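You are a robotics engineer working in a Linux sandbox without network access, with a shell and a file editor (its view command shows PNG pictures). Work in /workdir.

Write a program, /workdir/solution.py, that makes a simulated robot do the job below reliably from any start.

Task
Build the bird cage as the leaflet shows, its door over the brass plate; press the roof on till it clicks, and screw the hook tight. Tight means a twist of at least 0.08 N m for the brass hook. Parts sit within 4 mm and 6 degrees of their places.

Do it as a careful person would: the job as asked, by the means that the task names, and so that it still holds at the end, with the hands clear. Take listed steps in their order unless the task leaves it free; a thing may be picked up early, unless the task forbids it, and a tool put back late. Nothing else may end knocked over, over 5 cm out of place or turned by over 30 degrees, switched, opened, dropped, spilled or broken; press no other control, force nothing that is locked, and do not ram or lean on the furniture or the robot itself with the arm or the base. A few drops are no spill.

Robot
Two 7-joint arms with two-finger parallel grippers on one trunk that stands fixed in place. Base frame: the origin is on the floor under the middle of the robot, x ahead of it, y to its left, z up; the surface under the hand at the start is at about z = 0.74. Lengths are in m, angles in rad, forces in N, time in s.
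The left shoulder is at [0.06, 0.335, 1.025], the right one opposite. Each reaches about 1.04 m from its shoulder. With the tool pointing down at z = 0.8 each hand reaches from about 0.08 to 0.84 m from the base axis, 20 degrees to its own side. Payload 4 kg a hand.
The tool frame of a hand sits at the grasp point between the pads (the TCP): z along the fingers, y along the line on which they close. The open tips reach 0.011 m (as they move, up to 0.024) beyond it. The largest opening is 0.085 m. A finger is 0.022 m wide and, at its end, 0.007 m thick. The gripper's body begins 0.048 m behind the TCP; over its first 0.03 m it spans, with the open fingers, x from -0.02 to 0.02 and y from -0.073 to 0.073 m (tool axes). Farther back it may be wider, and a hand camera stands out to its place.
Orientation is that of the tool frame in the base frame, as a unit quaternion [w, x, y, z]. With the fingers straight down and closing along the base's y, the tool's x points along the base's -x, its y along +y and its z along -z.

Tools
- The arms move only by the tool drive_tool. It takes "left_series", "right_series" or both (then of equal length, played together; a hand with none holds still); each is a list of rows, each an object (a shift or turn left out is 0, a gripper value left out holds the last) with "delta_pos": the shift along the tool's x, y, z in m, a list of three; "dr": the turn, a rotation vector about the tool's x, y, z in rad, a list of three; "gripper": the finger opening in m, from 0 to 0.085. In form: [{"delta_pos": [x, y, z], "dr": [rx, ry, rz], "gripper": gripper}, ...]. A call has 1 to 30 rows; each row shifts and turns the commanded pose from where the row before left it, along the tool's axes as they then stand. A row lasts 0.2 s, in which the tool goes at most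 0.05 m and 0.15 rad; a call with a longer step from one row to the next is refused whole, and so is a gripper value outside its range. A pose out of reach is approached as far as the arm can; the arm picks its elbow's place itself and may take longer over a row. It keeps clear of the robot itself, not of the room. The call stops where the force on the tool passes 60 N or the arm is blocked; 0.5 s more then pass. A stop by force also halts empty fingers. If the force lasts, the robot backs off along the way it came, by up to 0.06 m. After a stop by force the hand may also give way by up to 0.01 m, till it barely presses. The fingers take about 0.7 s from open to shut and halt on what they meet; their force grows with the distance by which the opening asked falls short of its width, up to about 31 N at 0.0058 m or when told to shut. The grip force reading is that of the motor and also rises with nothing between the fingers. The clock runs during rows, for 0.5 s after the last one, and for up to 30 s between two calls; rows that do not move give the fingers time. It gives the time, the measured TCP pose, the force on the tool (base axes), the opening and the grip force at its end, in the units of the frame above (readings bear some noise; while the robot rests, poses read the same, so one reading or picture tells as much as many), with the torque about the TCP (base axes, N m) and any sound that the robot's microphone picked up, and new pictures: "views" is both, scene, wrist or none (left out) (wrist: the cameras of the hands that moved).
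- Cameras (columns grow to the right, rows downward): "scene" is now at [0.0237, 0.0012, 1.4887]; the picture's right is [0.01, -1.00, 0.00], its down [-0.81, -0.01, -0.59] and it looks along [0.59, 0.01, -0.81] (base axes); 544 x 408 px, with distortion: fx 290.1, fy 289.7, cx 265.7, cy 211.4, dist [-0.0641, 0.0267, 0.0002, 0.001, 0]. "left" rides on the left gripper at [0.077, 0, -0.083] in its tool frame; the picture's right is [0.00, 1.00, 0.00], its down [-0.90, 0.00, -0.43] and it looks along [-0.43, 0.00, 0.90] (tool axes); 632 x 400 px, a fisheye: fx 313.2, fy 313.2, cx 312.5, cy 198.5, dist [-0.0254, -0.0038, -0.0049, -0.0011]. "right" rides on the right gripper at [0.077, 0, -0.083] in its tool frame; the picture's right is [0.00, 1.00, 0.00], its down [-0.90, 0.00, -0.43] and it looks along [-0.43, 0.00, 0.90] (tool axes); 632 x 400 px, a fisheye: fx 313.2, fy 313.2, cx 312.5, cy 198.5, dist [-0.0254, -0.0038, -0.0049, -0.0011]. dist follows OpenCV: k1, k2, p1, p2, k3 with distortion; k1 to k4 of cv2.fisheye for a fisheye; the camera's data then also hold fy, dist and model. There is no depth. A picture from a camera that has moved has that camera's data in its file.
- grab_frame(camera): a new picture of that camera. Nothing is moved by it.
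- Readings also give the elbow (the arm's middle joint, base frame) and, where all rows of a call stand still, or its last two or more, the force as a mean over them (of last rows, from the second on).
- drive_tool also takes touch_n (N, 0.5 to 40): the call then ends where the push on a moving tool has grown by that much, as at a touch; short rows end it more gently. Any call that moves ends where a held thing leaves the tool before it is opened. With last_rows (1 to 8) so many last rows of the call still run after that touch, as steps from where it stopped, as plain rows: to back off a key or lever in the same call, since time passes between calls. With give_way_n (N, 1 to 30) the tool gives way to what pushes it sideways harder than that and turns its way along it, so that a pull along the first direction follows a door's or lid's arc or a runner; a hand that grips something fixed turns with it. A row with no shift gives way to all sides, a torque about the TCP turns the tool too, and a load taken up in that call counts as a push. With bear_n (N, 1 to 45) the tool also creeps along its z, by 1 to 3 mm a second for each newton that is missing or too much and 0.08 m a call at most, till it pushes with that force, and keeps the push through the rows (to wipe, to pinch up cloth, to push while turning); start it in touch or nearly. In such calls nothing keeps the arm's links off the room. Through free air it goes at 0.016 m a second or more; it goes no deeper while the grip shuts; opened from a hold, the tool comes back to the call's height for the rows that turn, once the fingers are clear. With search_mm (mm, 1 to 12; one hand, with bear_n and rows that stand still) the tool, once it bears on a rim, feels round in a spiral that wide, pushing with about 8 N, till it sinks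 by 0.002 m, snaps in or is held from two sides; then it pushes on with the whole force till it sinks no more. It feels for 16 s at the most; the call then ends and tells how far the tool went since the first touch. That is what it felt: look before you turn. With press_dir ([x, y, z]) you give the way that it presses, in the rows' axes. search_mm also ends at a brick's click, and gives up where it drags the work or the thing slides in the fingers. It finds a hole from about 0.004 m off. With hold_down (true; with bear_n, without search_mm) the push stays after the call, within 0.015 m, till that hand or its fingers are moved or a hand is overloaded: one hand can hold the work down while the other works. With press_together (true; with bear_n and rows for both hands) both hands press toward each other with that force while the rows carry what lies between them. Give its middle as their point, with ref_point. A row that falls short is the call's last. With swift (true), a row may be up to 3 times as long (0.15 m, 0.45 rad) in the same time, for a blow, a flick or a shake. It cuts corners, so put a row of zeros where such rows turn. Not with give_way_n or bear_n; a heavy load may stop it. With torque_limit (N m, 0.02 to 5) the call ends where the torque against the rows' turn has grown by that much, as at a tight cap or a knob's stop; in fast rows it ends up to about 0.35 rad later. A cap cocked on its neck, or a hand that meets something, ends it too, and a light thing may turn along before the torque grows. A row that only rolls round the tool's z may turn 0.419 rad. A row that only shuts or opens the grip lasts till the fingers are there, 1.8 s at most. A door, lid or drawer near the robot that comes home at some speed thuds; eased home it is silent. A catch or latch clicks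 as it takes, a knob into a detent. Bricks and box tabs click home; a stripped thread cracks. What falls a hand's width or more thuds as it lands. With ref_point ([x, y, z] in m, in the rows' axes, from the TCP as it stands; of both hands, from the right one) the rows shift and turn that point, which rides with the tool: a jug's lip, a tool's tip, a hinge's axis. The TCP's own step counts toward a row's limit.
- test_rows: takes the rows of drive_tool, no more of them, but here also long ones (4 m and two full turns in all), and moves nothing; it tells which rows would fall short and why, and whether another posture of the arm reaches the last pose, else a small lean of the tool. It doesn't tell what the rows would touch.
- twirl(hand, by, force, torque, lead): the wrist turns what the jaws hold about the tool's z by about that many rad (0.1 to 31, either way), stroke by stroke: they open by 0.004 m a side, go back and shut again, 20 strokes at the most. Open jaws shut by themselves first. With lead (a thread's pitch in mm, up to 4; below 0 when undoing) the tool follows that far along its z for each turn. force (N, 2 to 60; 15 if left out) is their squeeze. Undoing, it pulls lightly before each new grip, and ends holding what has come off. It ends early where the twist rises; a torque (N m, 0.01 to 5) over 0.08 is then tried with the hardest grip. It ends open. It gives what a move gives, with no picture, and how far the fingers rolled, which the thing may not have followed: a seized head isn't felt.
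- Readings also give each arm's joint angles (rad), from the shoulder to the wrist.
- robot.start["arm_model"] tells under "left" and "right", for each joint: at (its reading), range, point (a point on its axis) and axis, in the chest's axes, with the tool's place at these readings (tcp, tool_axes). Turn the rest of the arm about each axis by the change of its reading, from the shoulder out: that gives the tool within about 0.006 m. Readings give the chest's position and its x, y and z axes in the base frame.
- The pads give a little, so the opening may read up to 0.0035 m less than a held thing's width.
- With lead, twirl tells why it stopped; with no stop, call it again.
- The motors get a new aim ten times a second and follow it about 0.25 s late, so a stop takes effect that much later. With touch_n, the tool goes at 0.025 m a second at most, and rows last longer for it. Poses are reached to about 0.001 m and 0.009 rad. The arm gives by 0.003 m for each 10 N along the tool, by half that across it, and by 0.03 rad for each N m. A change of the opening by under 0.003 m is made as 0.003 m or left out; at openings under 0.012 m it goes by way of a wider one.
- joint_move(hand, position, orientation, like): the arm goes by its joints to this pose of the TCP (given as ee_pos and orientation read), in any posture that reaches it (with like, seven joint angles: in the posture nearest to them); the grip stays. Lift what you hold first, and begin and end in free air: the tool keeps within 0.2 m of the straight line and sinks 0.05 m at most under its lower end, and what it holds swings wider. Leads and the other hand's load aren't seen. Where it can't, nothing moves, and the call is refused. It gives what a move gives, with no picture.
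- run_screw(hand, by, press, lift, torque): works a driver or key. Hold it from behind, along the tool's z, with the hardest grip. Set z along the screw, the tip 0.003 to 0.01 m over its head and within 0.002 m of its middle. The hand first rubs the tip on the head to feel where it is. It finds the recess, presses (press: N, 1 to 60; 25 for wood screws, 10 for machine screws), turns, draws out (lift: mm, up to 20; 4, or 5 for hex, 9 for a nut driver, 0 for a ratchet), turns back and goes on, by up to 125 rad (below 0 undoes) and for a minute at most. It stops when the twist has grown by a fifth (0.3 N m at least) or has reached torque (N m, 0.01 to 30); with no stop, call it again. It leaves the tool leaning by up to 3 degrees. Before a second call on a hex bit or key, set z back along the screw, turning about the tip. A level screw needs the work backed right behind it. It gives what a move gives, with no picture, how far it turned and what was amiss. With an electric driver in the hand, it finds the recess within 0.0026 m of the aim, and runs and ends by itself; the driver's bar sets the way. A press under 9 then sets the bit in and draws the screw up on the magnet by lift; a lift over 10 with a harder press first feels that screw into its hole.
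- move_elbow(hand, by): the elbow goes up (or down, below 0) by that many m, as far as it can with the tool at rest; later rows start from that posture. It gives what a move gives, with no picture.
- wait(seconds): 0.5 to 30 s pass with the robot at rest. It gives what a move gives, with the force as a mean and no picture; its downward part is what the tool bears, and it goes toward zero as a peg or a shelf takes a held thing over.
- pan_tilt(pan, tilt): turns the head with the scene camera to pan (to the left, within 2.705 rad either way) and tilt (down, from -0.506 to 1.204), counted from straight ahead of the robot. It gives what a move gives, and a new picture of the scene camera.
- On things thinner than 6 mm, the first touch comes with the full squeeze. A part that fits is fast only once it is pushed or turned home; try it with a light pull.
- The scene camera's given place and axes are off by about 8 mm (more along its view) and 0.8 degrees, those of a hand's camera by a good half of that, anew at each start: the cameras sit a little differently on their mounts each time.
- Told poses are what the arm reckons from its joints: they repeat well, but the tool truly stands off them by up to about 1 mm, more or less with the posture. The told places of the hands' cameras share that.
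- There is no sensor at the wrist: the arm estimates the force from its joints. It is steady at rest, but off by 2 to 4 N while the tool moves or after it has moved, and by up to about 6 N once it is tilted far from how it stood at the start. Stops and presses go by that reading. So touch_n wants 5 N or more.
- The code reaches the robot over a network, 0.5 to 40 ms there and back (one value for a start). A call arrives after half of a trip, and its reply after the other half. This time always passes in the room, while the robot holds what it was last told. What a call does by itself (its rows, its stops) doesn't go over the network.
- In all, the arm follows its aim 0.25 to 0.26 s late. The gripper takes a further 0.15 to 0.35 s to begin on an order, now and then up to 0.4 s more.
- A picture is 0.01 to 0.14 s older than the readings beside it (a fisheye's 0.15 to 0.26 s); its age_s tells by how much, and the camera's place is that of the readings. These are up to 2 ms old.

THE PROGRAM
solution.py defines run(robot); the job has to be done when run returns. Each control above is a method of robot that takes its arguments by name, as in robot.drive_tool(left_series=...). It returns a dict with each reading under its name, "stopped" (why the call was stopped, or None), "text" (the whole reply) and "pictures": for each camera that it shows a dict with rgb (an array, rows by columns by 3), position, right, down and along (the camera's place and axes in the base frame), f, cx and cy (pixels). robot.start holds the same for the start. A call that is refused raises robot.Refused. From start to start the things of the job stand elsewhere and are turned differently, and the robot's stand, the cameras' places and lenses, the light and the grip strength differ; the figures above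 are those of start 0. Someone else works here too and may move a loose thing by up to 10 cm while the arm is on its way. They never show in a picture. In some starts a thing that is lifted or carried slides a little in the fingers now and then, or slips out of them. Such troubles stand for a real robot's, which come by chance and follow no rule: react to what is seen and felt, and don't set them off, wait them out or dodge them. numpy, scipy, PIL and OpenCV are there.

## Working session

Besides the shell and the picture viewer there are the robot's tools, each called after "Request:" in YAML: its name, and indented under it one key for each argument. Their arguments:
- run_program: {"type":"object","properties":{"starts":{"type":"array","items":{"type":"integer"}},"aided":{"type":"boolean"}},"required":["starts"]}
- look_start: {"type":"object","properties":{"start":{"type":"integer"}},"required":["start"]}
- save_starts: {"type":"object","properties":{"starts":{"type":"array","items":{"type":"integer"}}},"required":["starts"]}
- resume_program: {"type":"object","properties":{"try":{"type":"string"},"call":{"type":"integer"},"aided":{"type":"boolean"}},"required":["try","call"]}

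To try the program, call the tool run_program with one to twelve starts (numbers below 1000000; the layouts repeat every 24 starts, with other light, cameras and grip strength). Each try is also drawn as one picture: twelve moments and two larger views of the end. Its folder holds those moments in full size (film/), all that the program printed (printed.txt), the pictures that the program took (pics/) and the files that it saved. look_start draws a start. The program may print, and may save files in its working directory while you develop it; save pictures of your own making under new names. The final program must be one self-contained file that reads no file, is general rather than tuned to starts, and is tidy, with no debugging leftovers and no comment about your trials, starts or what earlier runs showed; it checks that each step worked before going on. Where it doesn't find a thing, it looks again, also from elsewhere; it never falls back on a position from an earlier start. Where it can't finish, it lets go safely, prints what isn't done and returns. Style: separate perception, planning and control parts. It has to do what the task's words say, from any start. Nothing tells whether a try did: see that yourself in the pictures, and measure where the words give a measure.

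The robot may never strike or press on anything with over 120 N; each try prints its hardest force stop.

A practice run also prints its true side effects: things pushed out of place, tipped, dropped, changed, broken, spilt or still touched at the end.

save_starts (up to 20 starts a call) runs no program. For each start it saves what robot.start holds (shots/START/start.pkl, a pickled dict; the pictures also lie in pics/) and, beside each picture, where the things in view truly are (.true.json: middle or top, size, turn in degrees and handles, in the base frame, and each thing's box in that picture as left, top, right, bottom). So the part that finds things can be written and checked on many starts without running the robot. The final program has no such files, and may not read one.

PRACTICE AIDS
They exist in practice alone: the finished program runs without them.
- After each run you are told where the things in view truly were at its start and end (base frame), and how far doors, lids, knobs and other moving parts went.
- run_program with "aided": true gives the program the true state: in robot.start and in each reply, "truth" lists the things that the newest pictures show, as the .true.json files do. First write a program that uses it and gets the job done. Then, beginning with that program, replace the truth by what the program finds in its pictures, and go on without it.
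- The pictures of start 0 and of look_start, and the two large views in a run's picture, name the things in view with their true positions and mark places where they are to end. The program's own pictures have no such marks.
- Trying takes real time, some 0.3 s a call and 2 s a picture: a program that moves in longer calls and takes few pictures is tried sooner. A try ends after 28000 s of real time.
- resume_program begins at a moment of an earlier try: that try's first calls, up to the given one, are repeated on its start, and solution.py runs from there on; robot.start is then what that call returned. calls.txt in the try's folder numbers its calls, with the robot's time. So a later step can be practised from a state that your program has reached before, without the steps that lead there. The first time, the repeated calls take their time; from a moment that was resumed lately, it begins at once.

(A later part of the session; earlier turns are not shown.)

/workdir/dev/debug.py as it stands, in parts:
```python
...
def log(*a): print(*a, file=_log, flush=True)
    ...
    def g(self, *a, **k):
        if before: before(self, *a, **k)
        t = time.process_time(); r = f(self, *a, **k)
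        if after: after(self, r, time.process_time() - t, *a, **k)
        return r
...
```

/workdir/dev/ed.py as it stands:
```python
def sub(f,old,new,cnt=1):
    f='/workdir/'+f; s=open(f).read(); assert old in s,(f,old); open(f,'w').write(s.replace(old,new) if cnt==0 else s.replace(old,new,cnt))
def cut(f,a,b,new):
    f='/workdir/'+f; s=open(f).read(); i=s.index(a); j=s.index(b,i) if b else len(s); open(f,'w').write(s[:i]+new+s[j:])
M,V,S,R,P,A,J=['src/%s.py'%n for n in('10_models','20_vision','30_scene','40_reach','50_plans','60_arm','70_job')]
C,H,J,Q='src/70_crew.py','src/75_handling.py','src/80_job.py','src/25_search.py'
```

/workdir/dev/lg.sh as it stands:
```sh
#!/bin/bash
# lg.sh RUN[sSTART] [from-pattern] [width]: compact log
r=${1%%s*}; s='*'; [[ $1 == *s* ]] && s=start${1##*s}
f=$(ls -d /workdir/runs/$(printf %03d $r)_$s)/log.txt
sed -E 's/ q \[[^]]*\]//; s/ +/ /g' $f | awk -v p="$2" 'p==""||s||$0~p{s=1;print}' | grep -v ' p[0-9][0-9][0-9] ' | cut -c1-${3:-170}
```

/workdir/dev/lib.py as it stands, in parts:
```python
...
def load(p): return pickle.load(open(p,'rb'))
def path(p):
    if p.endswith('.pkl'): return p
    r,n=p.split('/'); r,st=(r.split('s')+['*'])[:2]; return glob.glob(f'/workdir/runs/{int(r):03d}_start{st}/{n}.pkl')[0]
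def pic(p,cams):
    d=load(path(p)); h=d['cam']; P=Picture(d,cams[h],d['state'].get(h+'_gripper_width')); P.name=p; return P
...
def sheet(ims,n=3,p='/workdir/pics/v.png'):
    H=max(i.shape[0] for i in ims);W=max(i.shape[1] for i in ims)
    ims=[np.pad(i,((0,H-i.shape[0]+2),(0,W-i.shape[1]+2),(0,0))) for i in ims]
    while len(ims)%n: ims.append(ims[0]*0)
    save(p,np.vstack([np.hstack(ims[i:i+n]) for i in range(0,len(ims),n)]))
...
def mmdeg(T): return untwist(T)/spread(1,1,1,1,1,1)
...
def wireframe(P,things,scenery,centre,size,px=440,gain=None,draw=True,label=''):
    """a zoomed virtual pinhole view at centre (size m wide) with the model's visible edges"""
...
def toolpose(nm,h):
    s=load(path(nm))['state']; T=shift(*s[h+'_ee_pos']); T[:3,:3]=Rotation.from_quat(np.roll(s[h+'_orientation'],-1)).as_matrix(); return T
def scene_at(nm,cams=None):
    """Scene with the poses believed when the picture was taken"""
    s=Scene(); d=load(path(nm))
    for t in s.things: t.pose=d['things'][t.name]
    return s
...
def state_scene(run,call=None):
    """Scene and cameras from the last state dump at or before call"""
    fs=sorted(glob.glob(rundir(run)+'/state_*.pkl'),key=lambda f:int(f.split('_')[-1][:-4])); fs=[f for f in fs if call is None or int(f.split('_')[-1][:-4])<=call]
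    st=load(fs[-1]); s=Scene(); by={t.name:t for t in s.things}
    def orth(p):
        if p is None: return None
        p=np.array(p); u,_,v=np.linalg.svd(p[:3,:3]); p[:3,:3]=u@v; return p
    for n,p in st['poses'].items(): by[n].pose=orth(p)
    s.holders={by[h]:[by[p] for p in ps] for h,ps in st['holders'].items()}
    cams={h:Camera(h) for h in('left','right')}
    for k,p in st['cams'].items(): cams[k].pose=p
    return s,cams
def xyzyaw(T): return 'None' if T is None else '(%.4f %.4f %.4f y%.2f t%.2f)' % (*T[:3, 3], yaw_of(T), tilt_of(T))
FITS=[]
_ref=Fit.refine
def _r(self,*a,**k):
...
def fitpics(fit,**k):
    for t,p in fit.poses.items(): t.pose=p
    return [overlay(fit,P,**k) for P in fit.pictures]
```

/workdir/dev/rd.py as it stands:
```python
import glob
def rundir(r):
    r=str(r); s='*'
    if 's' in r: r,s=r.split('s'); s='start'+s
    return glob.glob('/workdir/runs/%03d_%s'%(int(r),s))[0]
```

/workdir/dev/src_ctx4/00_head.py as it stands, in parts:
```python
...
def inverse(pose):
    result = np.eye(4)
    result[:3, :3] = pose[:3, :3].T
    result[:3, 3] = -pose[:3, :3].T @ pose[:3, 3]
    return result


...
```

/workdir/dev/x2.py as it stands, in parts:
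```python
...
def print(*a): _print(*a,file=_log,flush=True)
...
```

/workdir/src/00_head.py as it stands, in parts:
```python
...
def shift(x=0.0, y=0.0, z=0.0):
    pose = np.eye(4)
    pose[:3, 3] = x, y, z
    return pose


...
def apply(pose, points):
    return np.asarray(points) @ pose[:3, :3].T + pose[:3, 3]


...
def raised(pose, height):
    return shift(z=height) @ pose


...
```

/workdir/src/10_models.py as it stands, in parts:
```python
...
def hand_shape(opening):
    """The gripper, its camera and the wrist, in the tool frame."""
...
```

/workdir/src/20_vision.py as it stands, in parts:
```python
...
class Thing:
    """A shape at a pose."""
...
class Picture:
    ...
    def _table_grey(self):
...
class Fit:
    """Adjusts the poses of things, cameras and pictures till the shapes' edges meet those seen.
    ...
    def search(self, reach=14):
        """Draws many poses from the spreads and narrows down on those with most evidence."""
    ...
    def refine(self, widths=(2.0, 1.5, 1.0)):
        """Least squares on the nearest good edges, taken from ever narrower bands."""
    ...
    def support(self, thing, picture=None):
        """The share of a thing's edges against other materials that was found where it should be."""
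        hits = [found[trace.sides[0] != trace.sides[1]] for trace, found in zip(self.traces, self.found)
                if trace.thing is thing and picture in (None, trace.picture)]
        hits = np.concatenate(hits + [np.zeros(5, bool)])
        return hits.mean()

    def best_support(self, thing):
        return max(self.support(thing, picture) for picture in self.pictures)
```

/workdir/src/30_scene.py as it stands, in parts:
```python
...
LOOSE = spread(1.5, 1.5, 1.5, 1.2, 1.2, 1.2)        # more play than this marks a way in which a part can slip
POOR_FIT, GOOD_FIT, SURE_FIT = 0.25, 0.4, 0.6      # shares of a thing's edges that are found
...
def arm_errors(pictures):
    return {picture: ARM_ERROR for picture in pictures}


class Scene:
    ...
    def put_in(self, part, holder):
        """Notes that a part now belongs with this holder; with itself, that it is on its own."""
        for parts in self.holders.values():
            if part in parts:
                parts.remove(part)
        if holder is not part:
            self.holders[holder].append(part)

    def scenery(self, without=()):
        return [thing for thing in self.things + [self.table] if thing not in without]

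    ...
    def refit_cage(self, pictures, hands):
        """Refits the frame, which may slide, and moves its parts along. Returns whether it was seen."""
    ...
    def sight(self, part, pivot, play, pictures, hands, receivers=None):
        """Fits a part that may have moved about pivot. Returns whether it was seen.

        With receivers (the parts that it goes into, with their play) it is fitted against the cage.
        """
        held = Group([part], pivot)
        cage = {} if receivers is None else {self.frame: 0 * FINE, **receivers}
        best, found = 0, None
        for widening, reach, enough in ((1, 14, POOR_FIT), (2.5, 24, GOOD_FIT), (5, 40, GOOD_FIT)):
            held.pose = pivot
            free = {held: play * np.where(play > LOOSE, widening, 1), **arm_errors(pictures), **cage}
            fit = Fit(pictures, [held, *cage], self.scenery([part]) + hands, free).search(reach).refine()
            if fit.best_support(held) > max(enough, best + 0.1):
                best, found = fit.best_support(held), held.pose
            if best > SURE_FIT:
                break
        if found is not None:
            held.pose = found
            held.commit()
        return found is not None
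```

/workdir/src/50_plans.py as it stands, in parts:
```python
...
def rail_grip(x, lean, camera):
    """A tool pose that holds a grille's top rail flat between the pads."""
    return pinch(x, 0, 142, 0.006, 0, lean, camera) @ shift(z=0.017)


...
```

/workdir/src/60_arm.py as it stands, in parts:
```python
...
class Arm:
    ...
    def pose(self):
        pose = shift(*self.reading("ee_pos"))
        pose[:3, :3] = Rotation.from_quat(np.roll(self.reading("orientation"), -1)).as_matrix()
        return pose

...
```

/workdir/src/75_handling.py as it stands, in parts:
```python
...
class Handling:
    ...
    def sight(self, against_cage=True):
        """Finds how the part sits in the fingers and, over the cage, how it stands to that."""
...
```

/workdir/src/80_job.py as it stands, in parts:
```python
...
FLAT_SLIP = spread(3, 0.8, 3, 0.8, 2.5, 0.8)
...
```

View /workdir/pics/v.png

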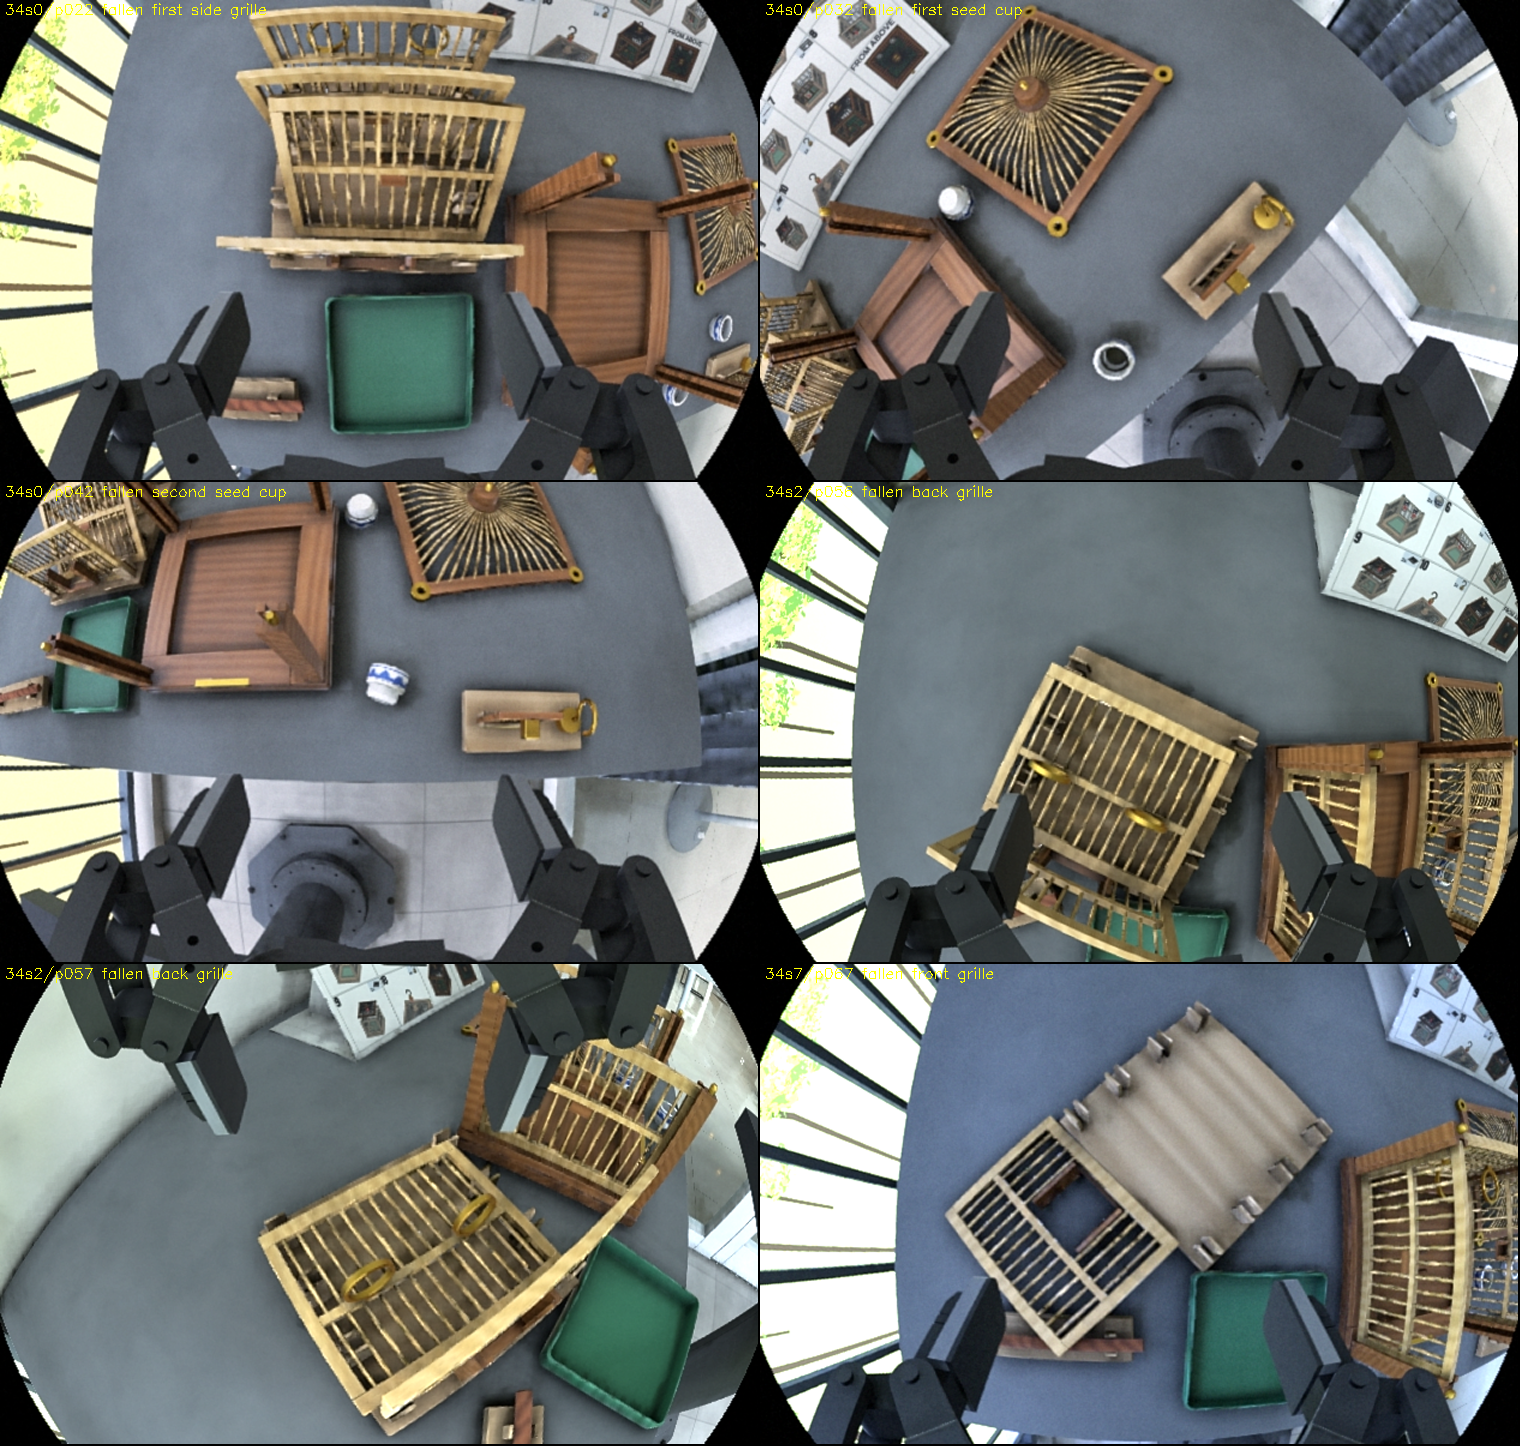

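```bash
cd /workdir && dev/lg.sh 34s3 "run first side" 170 | head -64 | cut -c1-190; grep -n " p0[23][0-9] " runs/034_start3/log.txt | head -20
```

```text
== run first side grille left cost 5.4
 #104 l joint 0 [0.7345, 0.23, 1.0301] F [-1.2, -0.4, 0.1] [-0.07, -0.1, -0.04] w 0.0853 ey 0.38 t 279.2
 #105 l drive 1 [0.7345, 0.23, 1.0299] F [-1.2, -0.4, 0.0] [-0.07, -0.1, -0.04] w 0.0304 ey 0.38 t 280.7
 FIT grille rack:0.74 | grille rack [-2.2 1.9 0. 0. 0. -0.1] n 452
 FIT front grille:0.63 | front grille [-0.1 -0.1 0. 0.1 0. 0.2] n 87
 FIT first side grille:0.88 | first side grille [ 1.2 0. 0. -0.2 0. 0. ] n 47
 FIT second side grille:0.91 | second side grille [-0.1 0.1 0. 0.1 0. 0. ] n 112
 FIT back grille:0.68 | back grille [-0.1 0. 0. -0.1 0. -0.1] n 253
 FIT grille rack:0.70 | grille rack [0.5 0. 0. 0. 0. 0.2] n 28
 #108 l drive 3 [0.7426, 0.2515, 0.9512] F [-0.2, 0.4, 0.8] [-0.09, 0.03, 0.07] w 0.0304 ey 0.40 t 284.2
 FIT grille rack:0.71 | grille rack [-0.7 -0.5 0. 0. 0. 0. ] n 584
 FIT front grille:0.73 | front grille [ 0.3 -0.2 0. -0.3 0. -0.1] n 162
 FIT first side grille:0.85 | first side grille [-0.8 0.1 0. 0. 0. 0. ] n 77
 FIT second side grille:0.78 | second side grille [ 0.2 0.2 0. -0. 0. -0.1] n 153
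 FIT back grille:0.64 | back grille [0. 0.1 0. 0. 0. 0. ] n 249
 FIT grille rack:0.69 | grille rack [ 0.6 -1.2 0. 0. 0. 0.1] n 43
 #111 l drive 1 [0.7413, 0.2523, 0.9408] F [-0.1, 0.1, 0.5] [0.03, 0.15, 0.05] w 0.0304 ey 0.40 t 287.4
 #112 l drive 8 {'touch_n': 9} [0.7438, 0.233, 0.9061] F [-0.4, -0.2, 1.2] [0.03, 0.04, 0.03] w 0.0304 ey 0.39 t 289.7
 #113 l drive 1 [0.7439, 0.233, 0.9062] F [-0.4, -0.4, 1.3] [0.06, 0.08, 0.08] w 0.006 ey 0.39 t 291.0
== lift first side grille 
 #114 l drive 12 [0.704, 0.2305, 1.0922] F [-0.2, 0.6, 0.4] [-0.01, 0.07, -0.24] w 0.006 ey 0.38 t 293.9
 FIT first side grille:0.57 | first side grille [-1.7 -0.1 1.9 -0. -1.8 0.1] n 30
 FIT first side grille:0.60 | first side grille [-1.2 -0.1 5.8 -0.1 -2.5 0.1] n 30
 FIT first side grille:0.60 | first side grille [-1.1 -0. 8.3 -0.1 -2.5 0.1] n 30
 HOLD [-1.7 -0.4 1.8 0.1 -1.6 -0.1] 0.3s
== carry_over first side grille 
 #117 r joint 0 [0.5175, -0.2962, 1.0859] F [-1.7, -0.4, 1.0] [0.13, -0.23, -0.01] w 0.0853 ey -0.23 t 300.2
 #118 r drive 3 [0.5421, -0.2494, 1.0577] F [-1.5, -0.3, 2.0] [0.14, -0.17, 0.04] w 0.0853 ey -0.20 t 301.3
 #119 l drive 16 [0.6112, -0.1145, 1.0949] F [-0.8, 0.3, 1.8] [0.02, 0.09, -0.07] w 0.006 ey 0.09 t 305.1
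 #124 r drive 8 [0.4641, -0.1463, 1.0586] F [0.1, -1.5, -0.1] [0.32, 0.0, 0.31] w 0.0853 ey 0.00 t 309.3
 #127 r drive 8 [0.5417, -0.2486, 1.0584] F [-2.7, 0.5, 0.0] [0.09, -0.37, -0.05] w 0.0853 ey -0.21 t 312.5
 FIT cage frame:0.78/0.82/0.76 | cage frame [ 1. -0.2 0. 0. 0. 0. ] n 1110
 FIT first side grille:0.71/0.37/0.41 cage frame:0.79/0.83/0.76 | first side grille [ 3.9 -0.1 7.1 0.7 0.8 0.1] cage frame [0. 0. 0. 0. 0. 0.] n 1553
 HOLD [ 2.3 -0.5 8.9 0.8 -0.8 0. ] 2.1s
 BRING [ 9.34 1.98 -3.4 0.61 -1.11 0.23]
 #128 l drive 6 {'touch_n': 9} [0.6048, -0.1148, 1.0987] F [0.7, 0.1, 0.8] [-0.03, 0.24, -0.07] w 0.006 ey 0.10 t 316.3
 #133 r drive 8 [0.4636, -0.1458, 1.0584] F [-0.4, -2.2, -1.5] [0.6, -0.22, 0.36] w 0.0853 ey -0.01 t 320.7
 #136 r drive 8 [0.5422, -0.2489, 1.0584] F [-0.3, -0.7, 1.1] [0.14, 0.03, 0.1] w 0.0853 ey -0.21 t 323.8
 FIT cage frame:0.74/0.80/0.75 | cage frame [ 0.2 -0.1 0. 0. 0. 0. ] n 1104
 FIT first side grille:0.80/0.30/0.44 cage frame:0.76/0.81/0.76 | first side grille [-0.7 -0.1 0.8 -0.3 0.5 -0.1] cage frame [0. 0. 0. 0. 0. 0.] n 1548
 HOLD [ 1.6 -0.6 9.3 0.5 -0.3 -0.1] 2.2s
 BRING [ 0.66 -0.56 -0.79 -0.17 -0.42 0.11]
 #137 l drive 4 {'touch_n': 9} [0.6056, -0.1144, 1.0994] F [0.2, 2.2, 1.0] [-0.29, 0.12, -0.4] w 0.006 ey 0.10 t 327.3
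 #138 l drive 2 {'touch_n': 9} [0.6057, -0.1146, 1.0897] F [0.7, 1.1, 1.2] [-0.21, 0.29, -0.22] w 0.006 ey 0.10 t 328.2
== insert first side grille 
 #143 r drive 8 [0.4636, -0.1453, 1.0587] F [0.3, -1.3, 0.1] [0.29, 0.01, 0.14] w 0.0853 ey -0.01 t 332.6
 #146 r drive 8 [0.5422, -0.2493, 1.0587] F [-0.5, 0.1, 0.4] [0.15, -0.04, 0.02] w 0.0853 ey -0.21 t 335.7
 FIT cage frame:0.74/0.79/0.79 | cage frame [-0.2 0.1 0. 0. 0. -0. ] n 1113
 FIT first side grille:0.74/0.41/0.39 cage frame:0.73/0.80/0.79 | first side grille [ 0.4 -0.1 -0.3 -0.2 0. 0.1] cage frame [0. 0. 0. 0. 0. 0.] n 1569
 HOLD [ 1.9 -0.8 9. 0.3 -0.3 0.1] 2.1s
 BRING [ 0.56 -0.46 11.08 -0.25 0.05 -0.05]
 #147 l drive 5 {'touch_n': 9} [0.6052, -0.115, 1.0782] F [-0.8, 0.7, 1.4] [-0.12, 0.22, -0.08] w 0.006 ey 0.10 t 339.4
 #152 r drive 8 [0.4638, -0.1457, 1.0584] F [0.9, -0.8, 0.7] [0.33, 0.3, 0.14] w 0.0853 ey -0.01 t 343.7
 #155 r drive 8 [0.5419, -0.2494, 1.0583] F [-1.1, 0.2, -1.0] [0.11, -0.16, -0.03] w 0.0853 ey -0.21 t 346.9
 FIT cage frame:0.72/0.71/0.77 | cage frame [ 0.1 -0. 0. 0. 0. -0. ] n 1110
 FIT first side grille:0.74/0.49/0.48 cage frame:0.75/0.71/0.74 | first side grille [-0.1 0.4 -0.5 -0.1 0.1 0. ] cage frame [0. 0. 0. 0. 0. 0.] n 1576
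 HOLD [ 1.9 -0.5 8.7 0.2 -0.2 0.1] 2.2s
 BRING [ 0.29 -0.55 0.02 -0.17 -0.21 0.05]
 #156 l drive 3 {'touch_n': 9} [0.6053, -0.1147, 1.0777] F [0.2, 1.2, 0.0] [-0.34, 0.11, -0.27] w 0.006 ey 0.10 t 350.1
 #157 l drive 9 {'touch_n': 6} [0.6055, -0.1148, 1.0656] F [0.3, 0.8, 1.3] [-0.21, 0.31, -0.15] w 0.006 ey 0.09 t 352.5
 #158 l drive 28 {'touch_n': 10} [0.6059, -0.1151, 0.9349] F [-2.1, 1.4, 7.9] [-0.02, 0.36, 0.05] w 0.006 ey 0.07 t 358.6
 #159 l drive 9 {'touch_n': 6} [0.6058, -0.115, 0.9349] F [-1.2, 0.8, 2.6] [-0.08, 0.35, 0.07] w 0.006 ey 0.07 t 360.0
 >> stopped in row 4 (left hand): the force on the tool changed by as much as was asked; the commanded pose now lies on the row's line, as far along as the tool got
 LOWERED False [ 1.48 -1.3 10.16 -0.36 -0.43 -0.12]
103:  #107 p020 left run first side grille
111:  #110 p021 left run first side grille
123:  #116 p022 left lift first side grille
132:  #121 p023 left carry_over first side grille
133:  #123 p024 right carry_over first side grille
135:  #126 p025 right carry_over first side grille
142:  #130 p026 left carry_over first side grille
143:  #132 p027 right carry_over first side grille
145:  #135 p028 right carry_over first side grille
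154:  #140 p029 left insert first side grille
155:  #142 p030 right insert first side grille
157:  #145 p031 right insert first side grille
164:  #149 p032 left insert first side grille
165:  #151 p033 right insert first side grille
167:  #154 p034 right insert first side grille
180:  #162 p035 left insert first side grille
181:  #164 p036 right insert first side grille
183:  #167 p037 right insert first side grille
196:  #175 p038 left insert first side grille
197:  #177 p039 right insert first side grille
```

```bash
cd /workdir && cat > dev/t1.py <<'E'
exec(open('/workdir/dev/lib.py').read())
s,cams=state_scene('34s3',200)
st=load(rundir('34s3')+'/state_'+sorted(f[6:] for f in os.listdir(rundir('34s3')) if f.startswith('state'))[0])
for k in cams: cams[k].grey=st['grey'][k]
for n in (23,29,32,35,38):
    nm=f'34s3/p{n:03d}'; d=load(path(nm)); g=d['things']['first side grille']
    print(nm, xyzyaw(g@shift(0,.007,.074)), [(t['centre'],t['foot_top_z']) for t in d['truth'] if t['name']=='side grille' and t['centre'][1]<0])
ims=[]
for n in (32,33,34):
    nm=f'34s3/p{n:03d}'; P=pic(nm,cams); s=scene_at(nm); g=s.sides[0]
    ims.append(wireframe(P,[g,s.frame],s.scenery(),apply(g.pose,(0,0,.06)),.3,700))
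sheet(ims,3)
E
cd dev; python3 t1.py
```

```text
34s3/p023 (0.6148 -0.1069 1.0184 y-0.00 t0.32) [([0.624, -0.106, 1.004], [0.928, 1.081])]
34s3/p029 (0.6154 -0.1073 1.0079 y0.14 t0.17) [([0.616, -0.108, 0.998], [0.924, 1.072])]
34s3/p032 (0.6152 -0.1070 0.9969 y0.10 t0.08) [([0.615, -0.108, 0.987], [0.913, 1.061])]
34s3/p035 (0.6148 -0.1069 0.9976 y-0.14 t0.19) [([0.615, -0.108, 0.987], [0.913, 1.061])]
34s3/p038 (0.6153 -0.1067 0.9972 y-0.20 t0.25) [([0.615, -0.108, 0.987], [0.913, 1.061])]
```

View /workdir/pics/v.png

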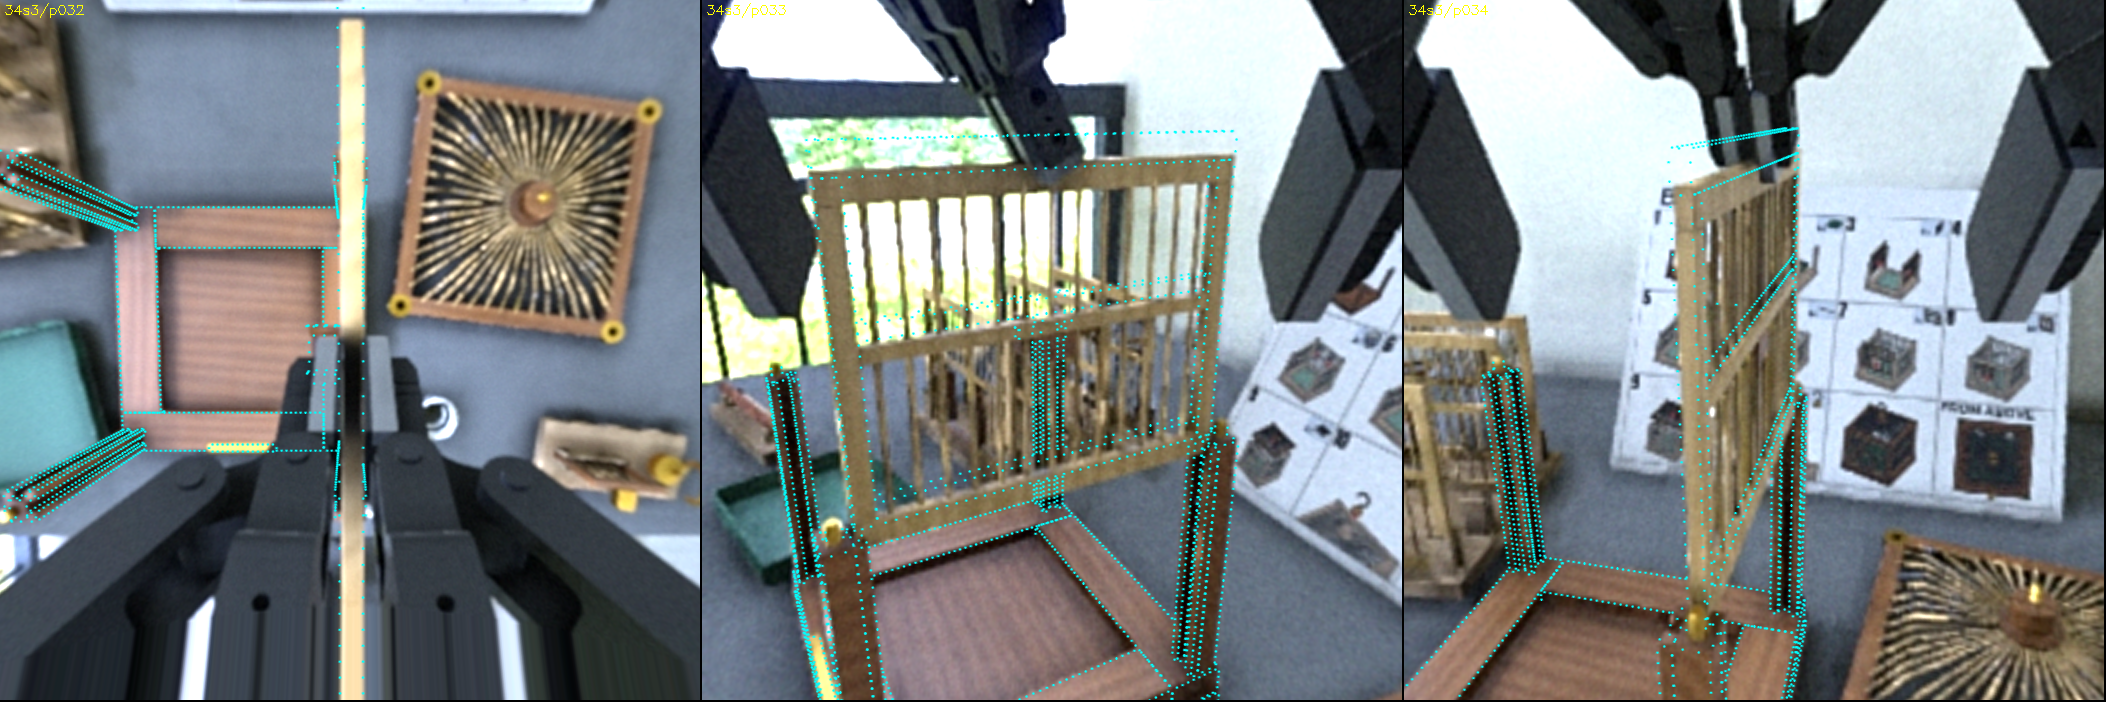

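```bash
cd /workdir && cat > dev/t1.py <<'E'
import re,glob,numpy as np
for d in sorted(glob.glob('/workdir/runs/0[23]*/log.txt')):
    if int(d.split('/')[3][:3])<25: continue
    cur=None; seq={}
    for l in open(d):
        m=re.match(r'== run (.*) (left|right) cost',l)
        if m: cur=m.group(1)+'%d'%len(seq); seq[cur]=[]
        m=re.match(r'\s+HOLD \[(.*)\]',l)
        if m and cur: seq[cur].append([float(x) for x in m.group(1).split()])
    for k,v in seq.items():
        v=np.array(v)
        if len(v) and (abs(v[:,[0,2]]).max()>4 or abs(v[:,4]).max()>4): print(d.split('/')[3],k,' | '.join('%.0f %.0f %.0f'%tuple(r[[0,2,4]]) for r in v[:9]))
E
python3 dev/t1.py; cat dev/sup.py; python3 dev/sup.py 33
```

```text
028_start0 first seed cup4 -2 2 0 | -2 2 5 | -2 2 5 | -2 2 5 | -3 2 6 | -2 2 5 | -3 3 5
028_start1 first seed cup6 -1 1 0 | -3 0 3 | -3 1 4 | -3 1 5 | -4 1 5 | -4 1 5 | -4 1 6
028_start1 second seed cup7 -1 2 0 | -1 3 0 | -1 2 -0 | -2 3 -0 | -2 2 -0 | -1 2 -0 | -6 2 12 | -5 2 13 | -6 2 13
028_start1 front grille10 0 -0 0 | 8 6 0 | 8 6 0 | 8 6 0 | 8 5 0 | 7 5 0 | 7 5 0 | 7 6 0
030_start2 back grille3 -2 3 2 | -4 2 5 | -4 2 5 | -4 2 5 | -4 2 5 | -4 2 5 | -4 2 5
030_start4 floor pan1 -1 -0 0 | 1 0 -0 | 1 0 -0 | 3 4 -4 | 3 4 -4
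030_start4 second side grille4 -1 -1 0 | -2 4 2 | -2 4 2 | -2 4 2 | -2 4 2 | -2 4 2 | -2 4 2 | -2 4 1 | -2 4 1
030_start7 front grille7 -2 -1 -1 | -5 0 -0 | -5 0 -0 | -5 0 -0 | -5 0 -0 | -5 0 -0 | -5 1 -0
030_start8 roof12 -0 1 -0 | -0 2 -0 | -0 2 -0 | -2 6 -0 | -2 7 -0 | -2 6 -0
033_start11 second side grille3 -1 0 0 | -2 6 4 | -2 5 4 | -2 6 4 | -2 6 4 | -2 6 3
033_start2 first side grille1 -1 -0 -0 | -2 1 4 | -2 2 4 | -2 2 5 | -2 2 4
033_start3 floor pan0 -5 2 2 | -4 2 0 | 0 2 -1 | 1 2 -1
033_start4 roof9 -0 1 -0 | -2 6 0 | -2 7 0 | -2 7 0 | -2 6 0
034_start2 second side grille1 -1 1 0 | -2 5 3 | -1 5 3 | -1 5 3 | -2 5 3
034_start3 first side grille0 -2 2 -2 | 2 9 -1 | 2 9 -0 | 2 9 -0 | 2 9 -0 | 2 9 -0 | 2 9 -0 | 2 9 0 | 2 8 -0
import sys,re,glob,collections,numpy as np
for d in sorted(glob.glob('/workdir/runs/%03d_*'%int(sys.argv[1])),key=lambda s:int(s.split('start')[1])):
    S=collections.defaultdict(list); phase=''
    for l in open(d+'/log.txt'):
        if l.startswith('=='): phase=l.split()[1]
        m=re.match(r'\s+FIT ([a-z ]+):([\d./]+)',l)
        if m and phase: S[m[1].replace('first ','').replace('second ',''),{'run':'g','drag':'g','lift':'l','check':'c'}.get(phase,'i')].append([float(x) for x in m[2].split('/')])
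    out=collections.defaultdict(str)
    for (n,p),v in S.items():
        k=max(map(len,v)); a=np.array([x for x in v if len(x)==k])
        out[n]+=' %s %s(%02.0f)'%(p,'/'.join('%02.0f'%(100*x) for x in np.median(a,0)),100*a.max(1).min())
    print(d.split('/')[-1],' | '.join(n.split()[0][:5]+n.split()[-1][:1]+v for n,v in out.items() if len(sys.argv)<3 or re.search(sys.argv[2],n)))
033_start2 floorp g 73(69) l 89(89) i 62/43(60) c 83/40(83) | cagef i 70/72/71(69) c 71/73(73) | grillr g 84(56) | frontg g 87(81) l 69(69) i 77/82/63(80) c 71/72(72) | sideg g 83(72) l 70(65) i 79/81/80(80) c 82/58(79) | backg g 76(64) l 72(72) i 54/72/70(70) c 65/50(65) | seedc g 89(78) l 90(89) i 84/26(76) c 86/56(84) | perchh g 88(82) | perchp g 76(69) l 88(88) i 88/65(88) c 83/71(83) | doorh g 74(59) | slidid g 76(70) l 60(60) i 64/70(67) c 44/41(42) | hookh g 66(61) l 80(80) i 62/59(57) c 66/68(68) | roofr g 70(66) l 56(55) i 54/76(71) c 57/77(77)
033_start3 floorp g 70(59) l 29(28) i 09/44(32) c 19/62(62) | cagef i 00/90(88) c 00/85(85) | grillr g 00(00)
033_start4 floorp g 68(63) l 66(66) i 70/28(61) c 81/63(81) | cagef i 67/88/84(84) c 72/75(72) | grillr g 81(71) | frontg g 82(71) l 72(72) i 81/85/77(83) c 89/82(89) | sideg g 82(67) l 84(80) i 80/80/84(82) c 91/69(89) | backg g 73(61) l 76(76) i 61/74/77(75) c 55/75(75) | seedc g 90(89) l 92(91) i 91/29(89) c 93/76(93) | perchh g 87(70) | perchp g 57(50) l 84(84) i 80/80(80) c 79/71(79) | doorh g 84(76) | slidid g 88(85) l 74(74) i 60/62(60) c 52/42(46) | hookh g 73(68) l 87(87) i 82/61(82) c 67/62(67) | roofr g 74(68) l 65(65) i 72/69(70) c 76/64(76)
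033_start6 floorp g 86(85) l 79(79) i 46/00(43) c 60/26(60) | cagef i 63/74/73(71) c 60/69(63) | grillr g 78(62) | frontg g 85(74) l 87(87) i 79/78/69(75) c 73/76(76) | sideg g 87(62) l 85(82) i 78/76/78(73) c 88/66(86) | backg g 76(66) l 71(71) i 58/72/67(72) c 68/60(68) | seedc g 91(89) l 87(82) i 86/68(81) c 86/80(86) | perchh g 89(75) | perchp g 66(53) l 85(85) i 73/67(72) c 82/66(82) | doorh g 72(60) | slidid g 71(68) l 60(60) i 55/55(53) c 34/34(34) | hookh g 68(59) l 85(85) i 68/52(68) c 65/67(67) | roofr g 70(68) l 58(58) i 48/64(63) c 52/72(72)
033_start7 floorp g 76(72) l 74(74) i 16/42(26) c 23/62(58) | cagef i 00/88(85) c 00/82(82) | grillr g 00(00)
033_start9 floorp g 82(78) l 90(90) i 70/45(61) c 60/41(60) | cagef i 68/72/63(67) c 68/64(64) | grillr g 86(54) | frontg g 82(72) l 87(87) i 84/76/60(84) c 90/68(90) | sideg g 85(76) l 85(84) i 84/80/72(79) c 90/60(86) | backg g 73(64) l 71(71) i 52/70/62(64) c 73/53(73) | seedc g 86(84) l 88(84) i 82/47(78) c 85/68(79) | perchh g 90(75) | perchp g 70(61) l 88(88) i 41/55(55) c 89/74(89) | doorh g 66(46) | slidid g 62(43) l 47(47) i 52/61(60) c 23/30(29) | hookh g 65(43) l 85(85) i 67/52(60) c 62/52(60) | roofr g 67(63) l 53(52) i 48/57(52) c 50/67(67)
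033_start10 floorp g 86(84) l 73(73) i 51/15(51) c 58/39(57) | cagef i 76/78(75) c 85/68(85) | grillr g 78(74) | frontg g 84(83) | sideg g 86(82) | backg g 72(66)
033_start11 floorp g 86(79) l 86(86) i 78/53(70) c 81/70(81) | cagef i 70/86/88(84) c 86/78(76) | grillr g 79(58) | frontg g 86(71) | sideg g 83(64) l 73(73) i 74/80/80(79) c 83/76(83) | backg g 77(65) l 71(71) i 50/78/73(75) c 69/74(74) | seedc g 88(81)
```

```bash
cd /workdir && cat > dev/t2.py <<'E'
exec(open('dev/ed.py').read())
cut(S,'        best, found = 0, None\n        for widening','        if found is not None:\n            held.pose','''        best, found = -1, None
        for widening, reach, enough in ((1, 14, POOR_FIT), (2.5, 24, GOOD_FIT), (5, 40, GOOD_FIT)):
            held.pose = pivot
            free = {held: play * np.where(play > LOOSE, widening, 1), **arm_errors(pictures), **cage}
            fit = Fit(pictures, [held, *cage], self.scenery([part]) + hands, free).search(reach).refine()
            if fit.best_support(held) > enough and fit.support(held) > best + 0.07:
                best, found = fit.support(held), held.pose
            if best > 0.7:
                break
''')
L='dev/lib.py'
sub(L,"    for k,p in st['cams'].items(): cams[k].pose=p\n    return s,cams","""    for k,p in st['cams'].items(): cams[k].pose=p
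    for k,n in (('left',0),('right',2)):
        if 'grey' in st: cams[k].grey=st['grey'][k]
        else: cams[k].grey=pic(f'{run}/p{n:03d}',cams)._table_grey()
    return s,cams""")
E
python3 dev/t2.py; cat > dev/t1.py <<'E'
exec(open('/workdir/dev/lib.py').read())
import time
s,cams=state_scene('34s3',200); VERBOSE=True
for n in (23,32):
    nms=[f'34s3/p{k:03d}' for k in (n,n+1,n+2)]; P=[pic(nm,cams) for nm in nms]; s=scene_at(nms[0]); g=s.sides[0]; s.put_in(g,g)
    T=toolpose(nms[0],'left'); hands=[Thing('h',hand_shape(.006),T)]; t=time.time()
    s.refit_cage(P,hands); s.sight(g,T,FLAT_SLIP,P,hands,{})
    print(xyzyaw(g.pose@shift(0,.007,.074)), [(t['centre'],t['foot_top_z']) for t in load(path(nms[0]))['truth'] if t['name']=='side grille' and t['centre'][1]<0],time.time()-t)
E
cd dev; OMP_NUM_THREADS=1 python3 t1.py
```

```text
  FIT cage frame (0.6150 -0.0189 0.7400 y0.02 t0.00):0.78/0.82/0.76 n 1110
  FIT first side grille (0.6184 -0.1141 1.0912 y-0.27 t147.27):0.71/0.37/0.41 cage frame (0.6150 -0.0189 0.7400 y0.02 t0.00):0.79/0.83/0.76 n 1553
  FIT first side grille (0.6184 -0.1141 1.0909 y-0.33 t147.19):0.71/0.39/0.41 cage frame (0.6150 -0.0189 0.7400 y0.02 t0.00):0.79/0.83/0.76 n 1557
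  FIT first side grille (0.6185 -0.1138 1.0859 y-0.11 t147.35):0.68/0.35/0.57 cage frame (0.6150 -0.0189 0.7400 y0.02 t0.00):0.79/0.82/0.77 n 1579
(0.6229 -0.1059 1.0147 y0.24 t1.26) [([0.624, -0.106, 1.004], [0.928, 1.081])] 4.443018913269043
  FIT cage frame (0.6151 -0.0190 0.7400 y-0.02 t0.00):0.72/0.71/0.77 n 1110
  FIT first side grille (0.6050 -0.1151 1.0784 y0.21 t149.46):0.70/0.50/0.48 cage frame (0.6151 -0.0190 0.7400 y-0.02 t0.00):0.75/0.71/0.75 n 1576
  FIT first side grille (0.6050 -0.1150 1.0784 y0.25 t149.47):0.71/0.49/0.48 cage frame (0.6151 -0.0190 0.7400 y-0.02 t0.00):0.76/0.71/0.76 n 1575
  FIT first side grille (0.6051 -0.1149 1.0784 y0.28 t149.56):0.71/0.50/0.47 cage frame (0.6151 -0.0190 0.7400 y-0.02 t0.00):0.76/0.71/0.75 n 1574
(0.6151 -0.1075 0.9973 y0.02 t0.27) [([0.615, -0.108, 0.987], [0.913, 1.061])] 4.398903131484985
```

```bash
cd /workdir && cat > dev/t1.py <<'E'
exec(open('/workdir/dev/lib.py').read())
import time
s,cams=state_scene('34s3',200); VERBOSE=True
for n in (32,):
    nms=[f'34s3/p{k:03d}' for k in (n,n+1,n+2)]; P=[pic(nm,cams) for nm in nms]; s=scene_at(nms[0]); g=s.sides[0]; s.put_in(g,g)
    T=toolpose(nms[0],'left'); hands=[Thing('h',hand_shape(.006),T)]; t=time.time()
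    g.pose=raised(g.pose,-0.010)
    s.refit_cage(P,hands); s.sight(g,T,FLAT_SLIP,P,hands,{})
    print(xyzyaw(g.pose@shift(0,.007,.074)), mmdeg(inverse(T)@g.pose@rail_grip(0,-30,1)))
    f=FITS[-1]; print([(t.thing.name,len(t.points),(t.sides[0]!=t.sides[1]).sum()) for t in f.traces])
    sheet(fitpics(f,s=1.5),2)
E
cd dev; OMP_NUM_THREADS=1 python3 t1.py
```

```text
  FIT cage frame (0.6151 -0.0190 0.7400 y-0.03 t0.00):0.72/0.83/0.78 n 1083
  FIT first side grille (0.6055 -0.1150 1.0777 y0.21 t149.79):0.88/0.80/0.81 cage frame (0.6151 -0.0190 0.7400 y-0.03 t0.00):0.72/0.82/0.76 n 1561
(0.6151 -0.1075 0.9865 y-0.01 t0.25) [-3.19 -0.56 18.01  0.11 -0.49  0.1 ]
[('first side grille', 37, np.int64(37)), ('cage frame', 262, np.int64(129)), ('first side grille', 242, np.int64(137)), ('cage frame', 301, np.int64(143)), ('first side grille', 196, np.int64(53)), ('cage frame', 523, np.int64(197))]
```

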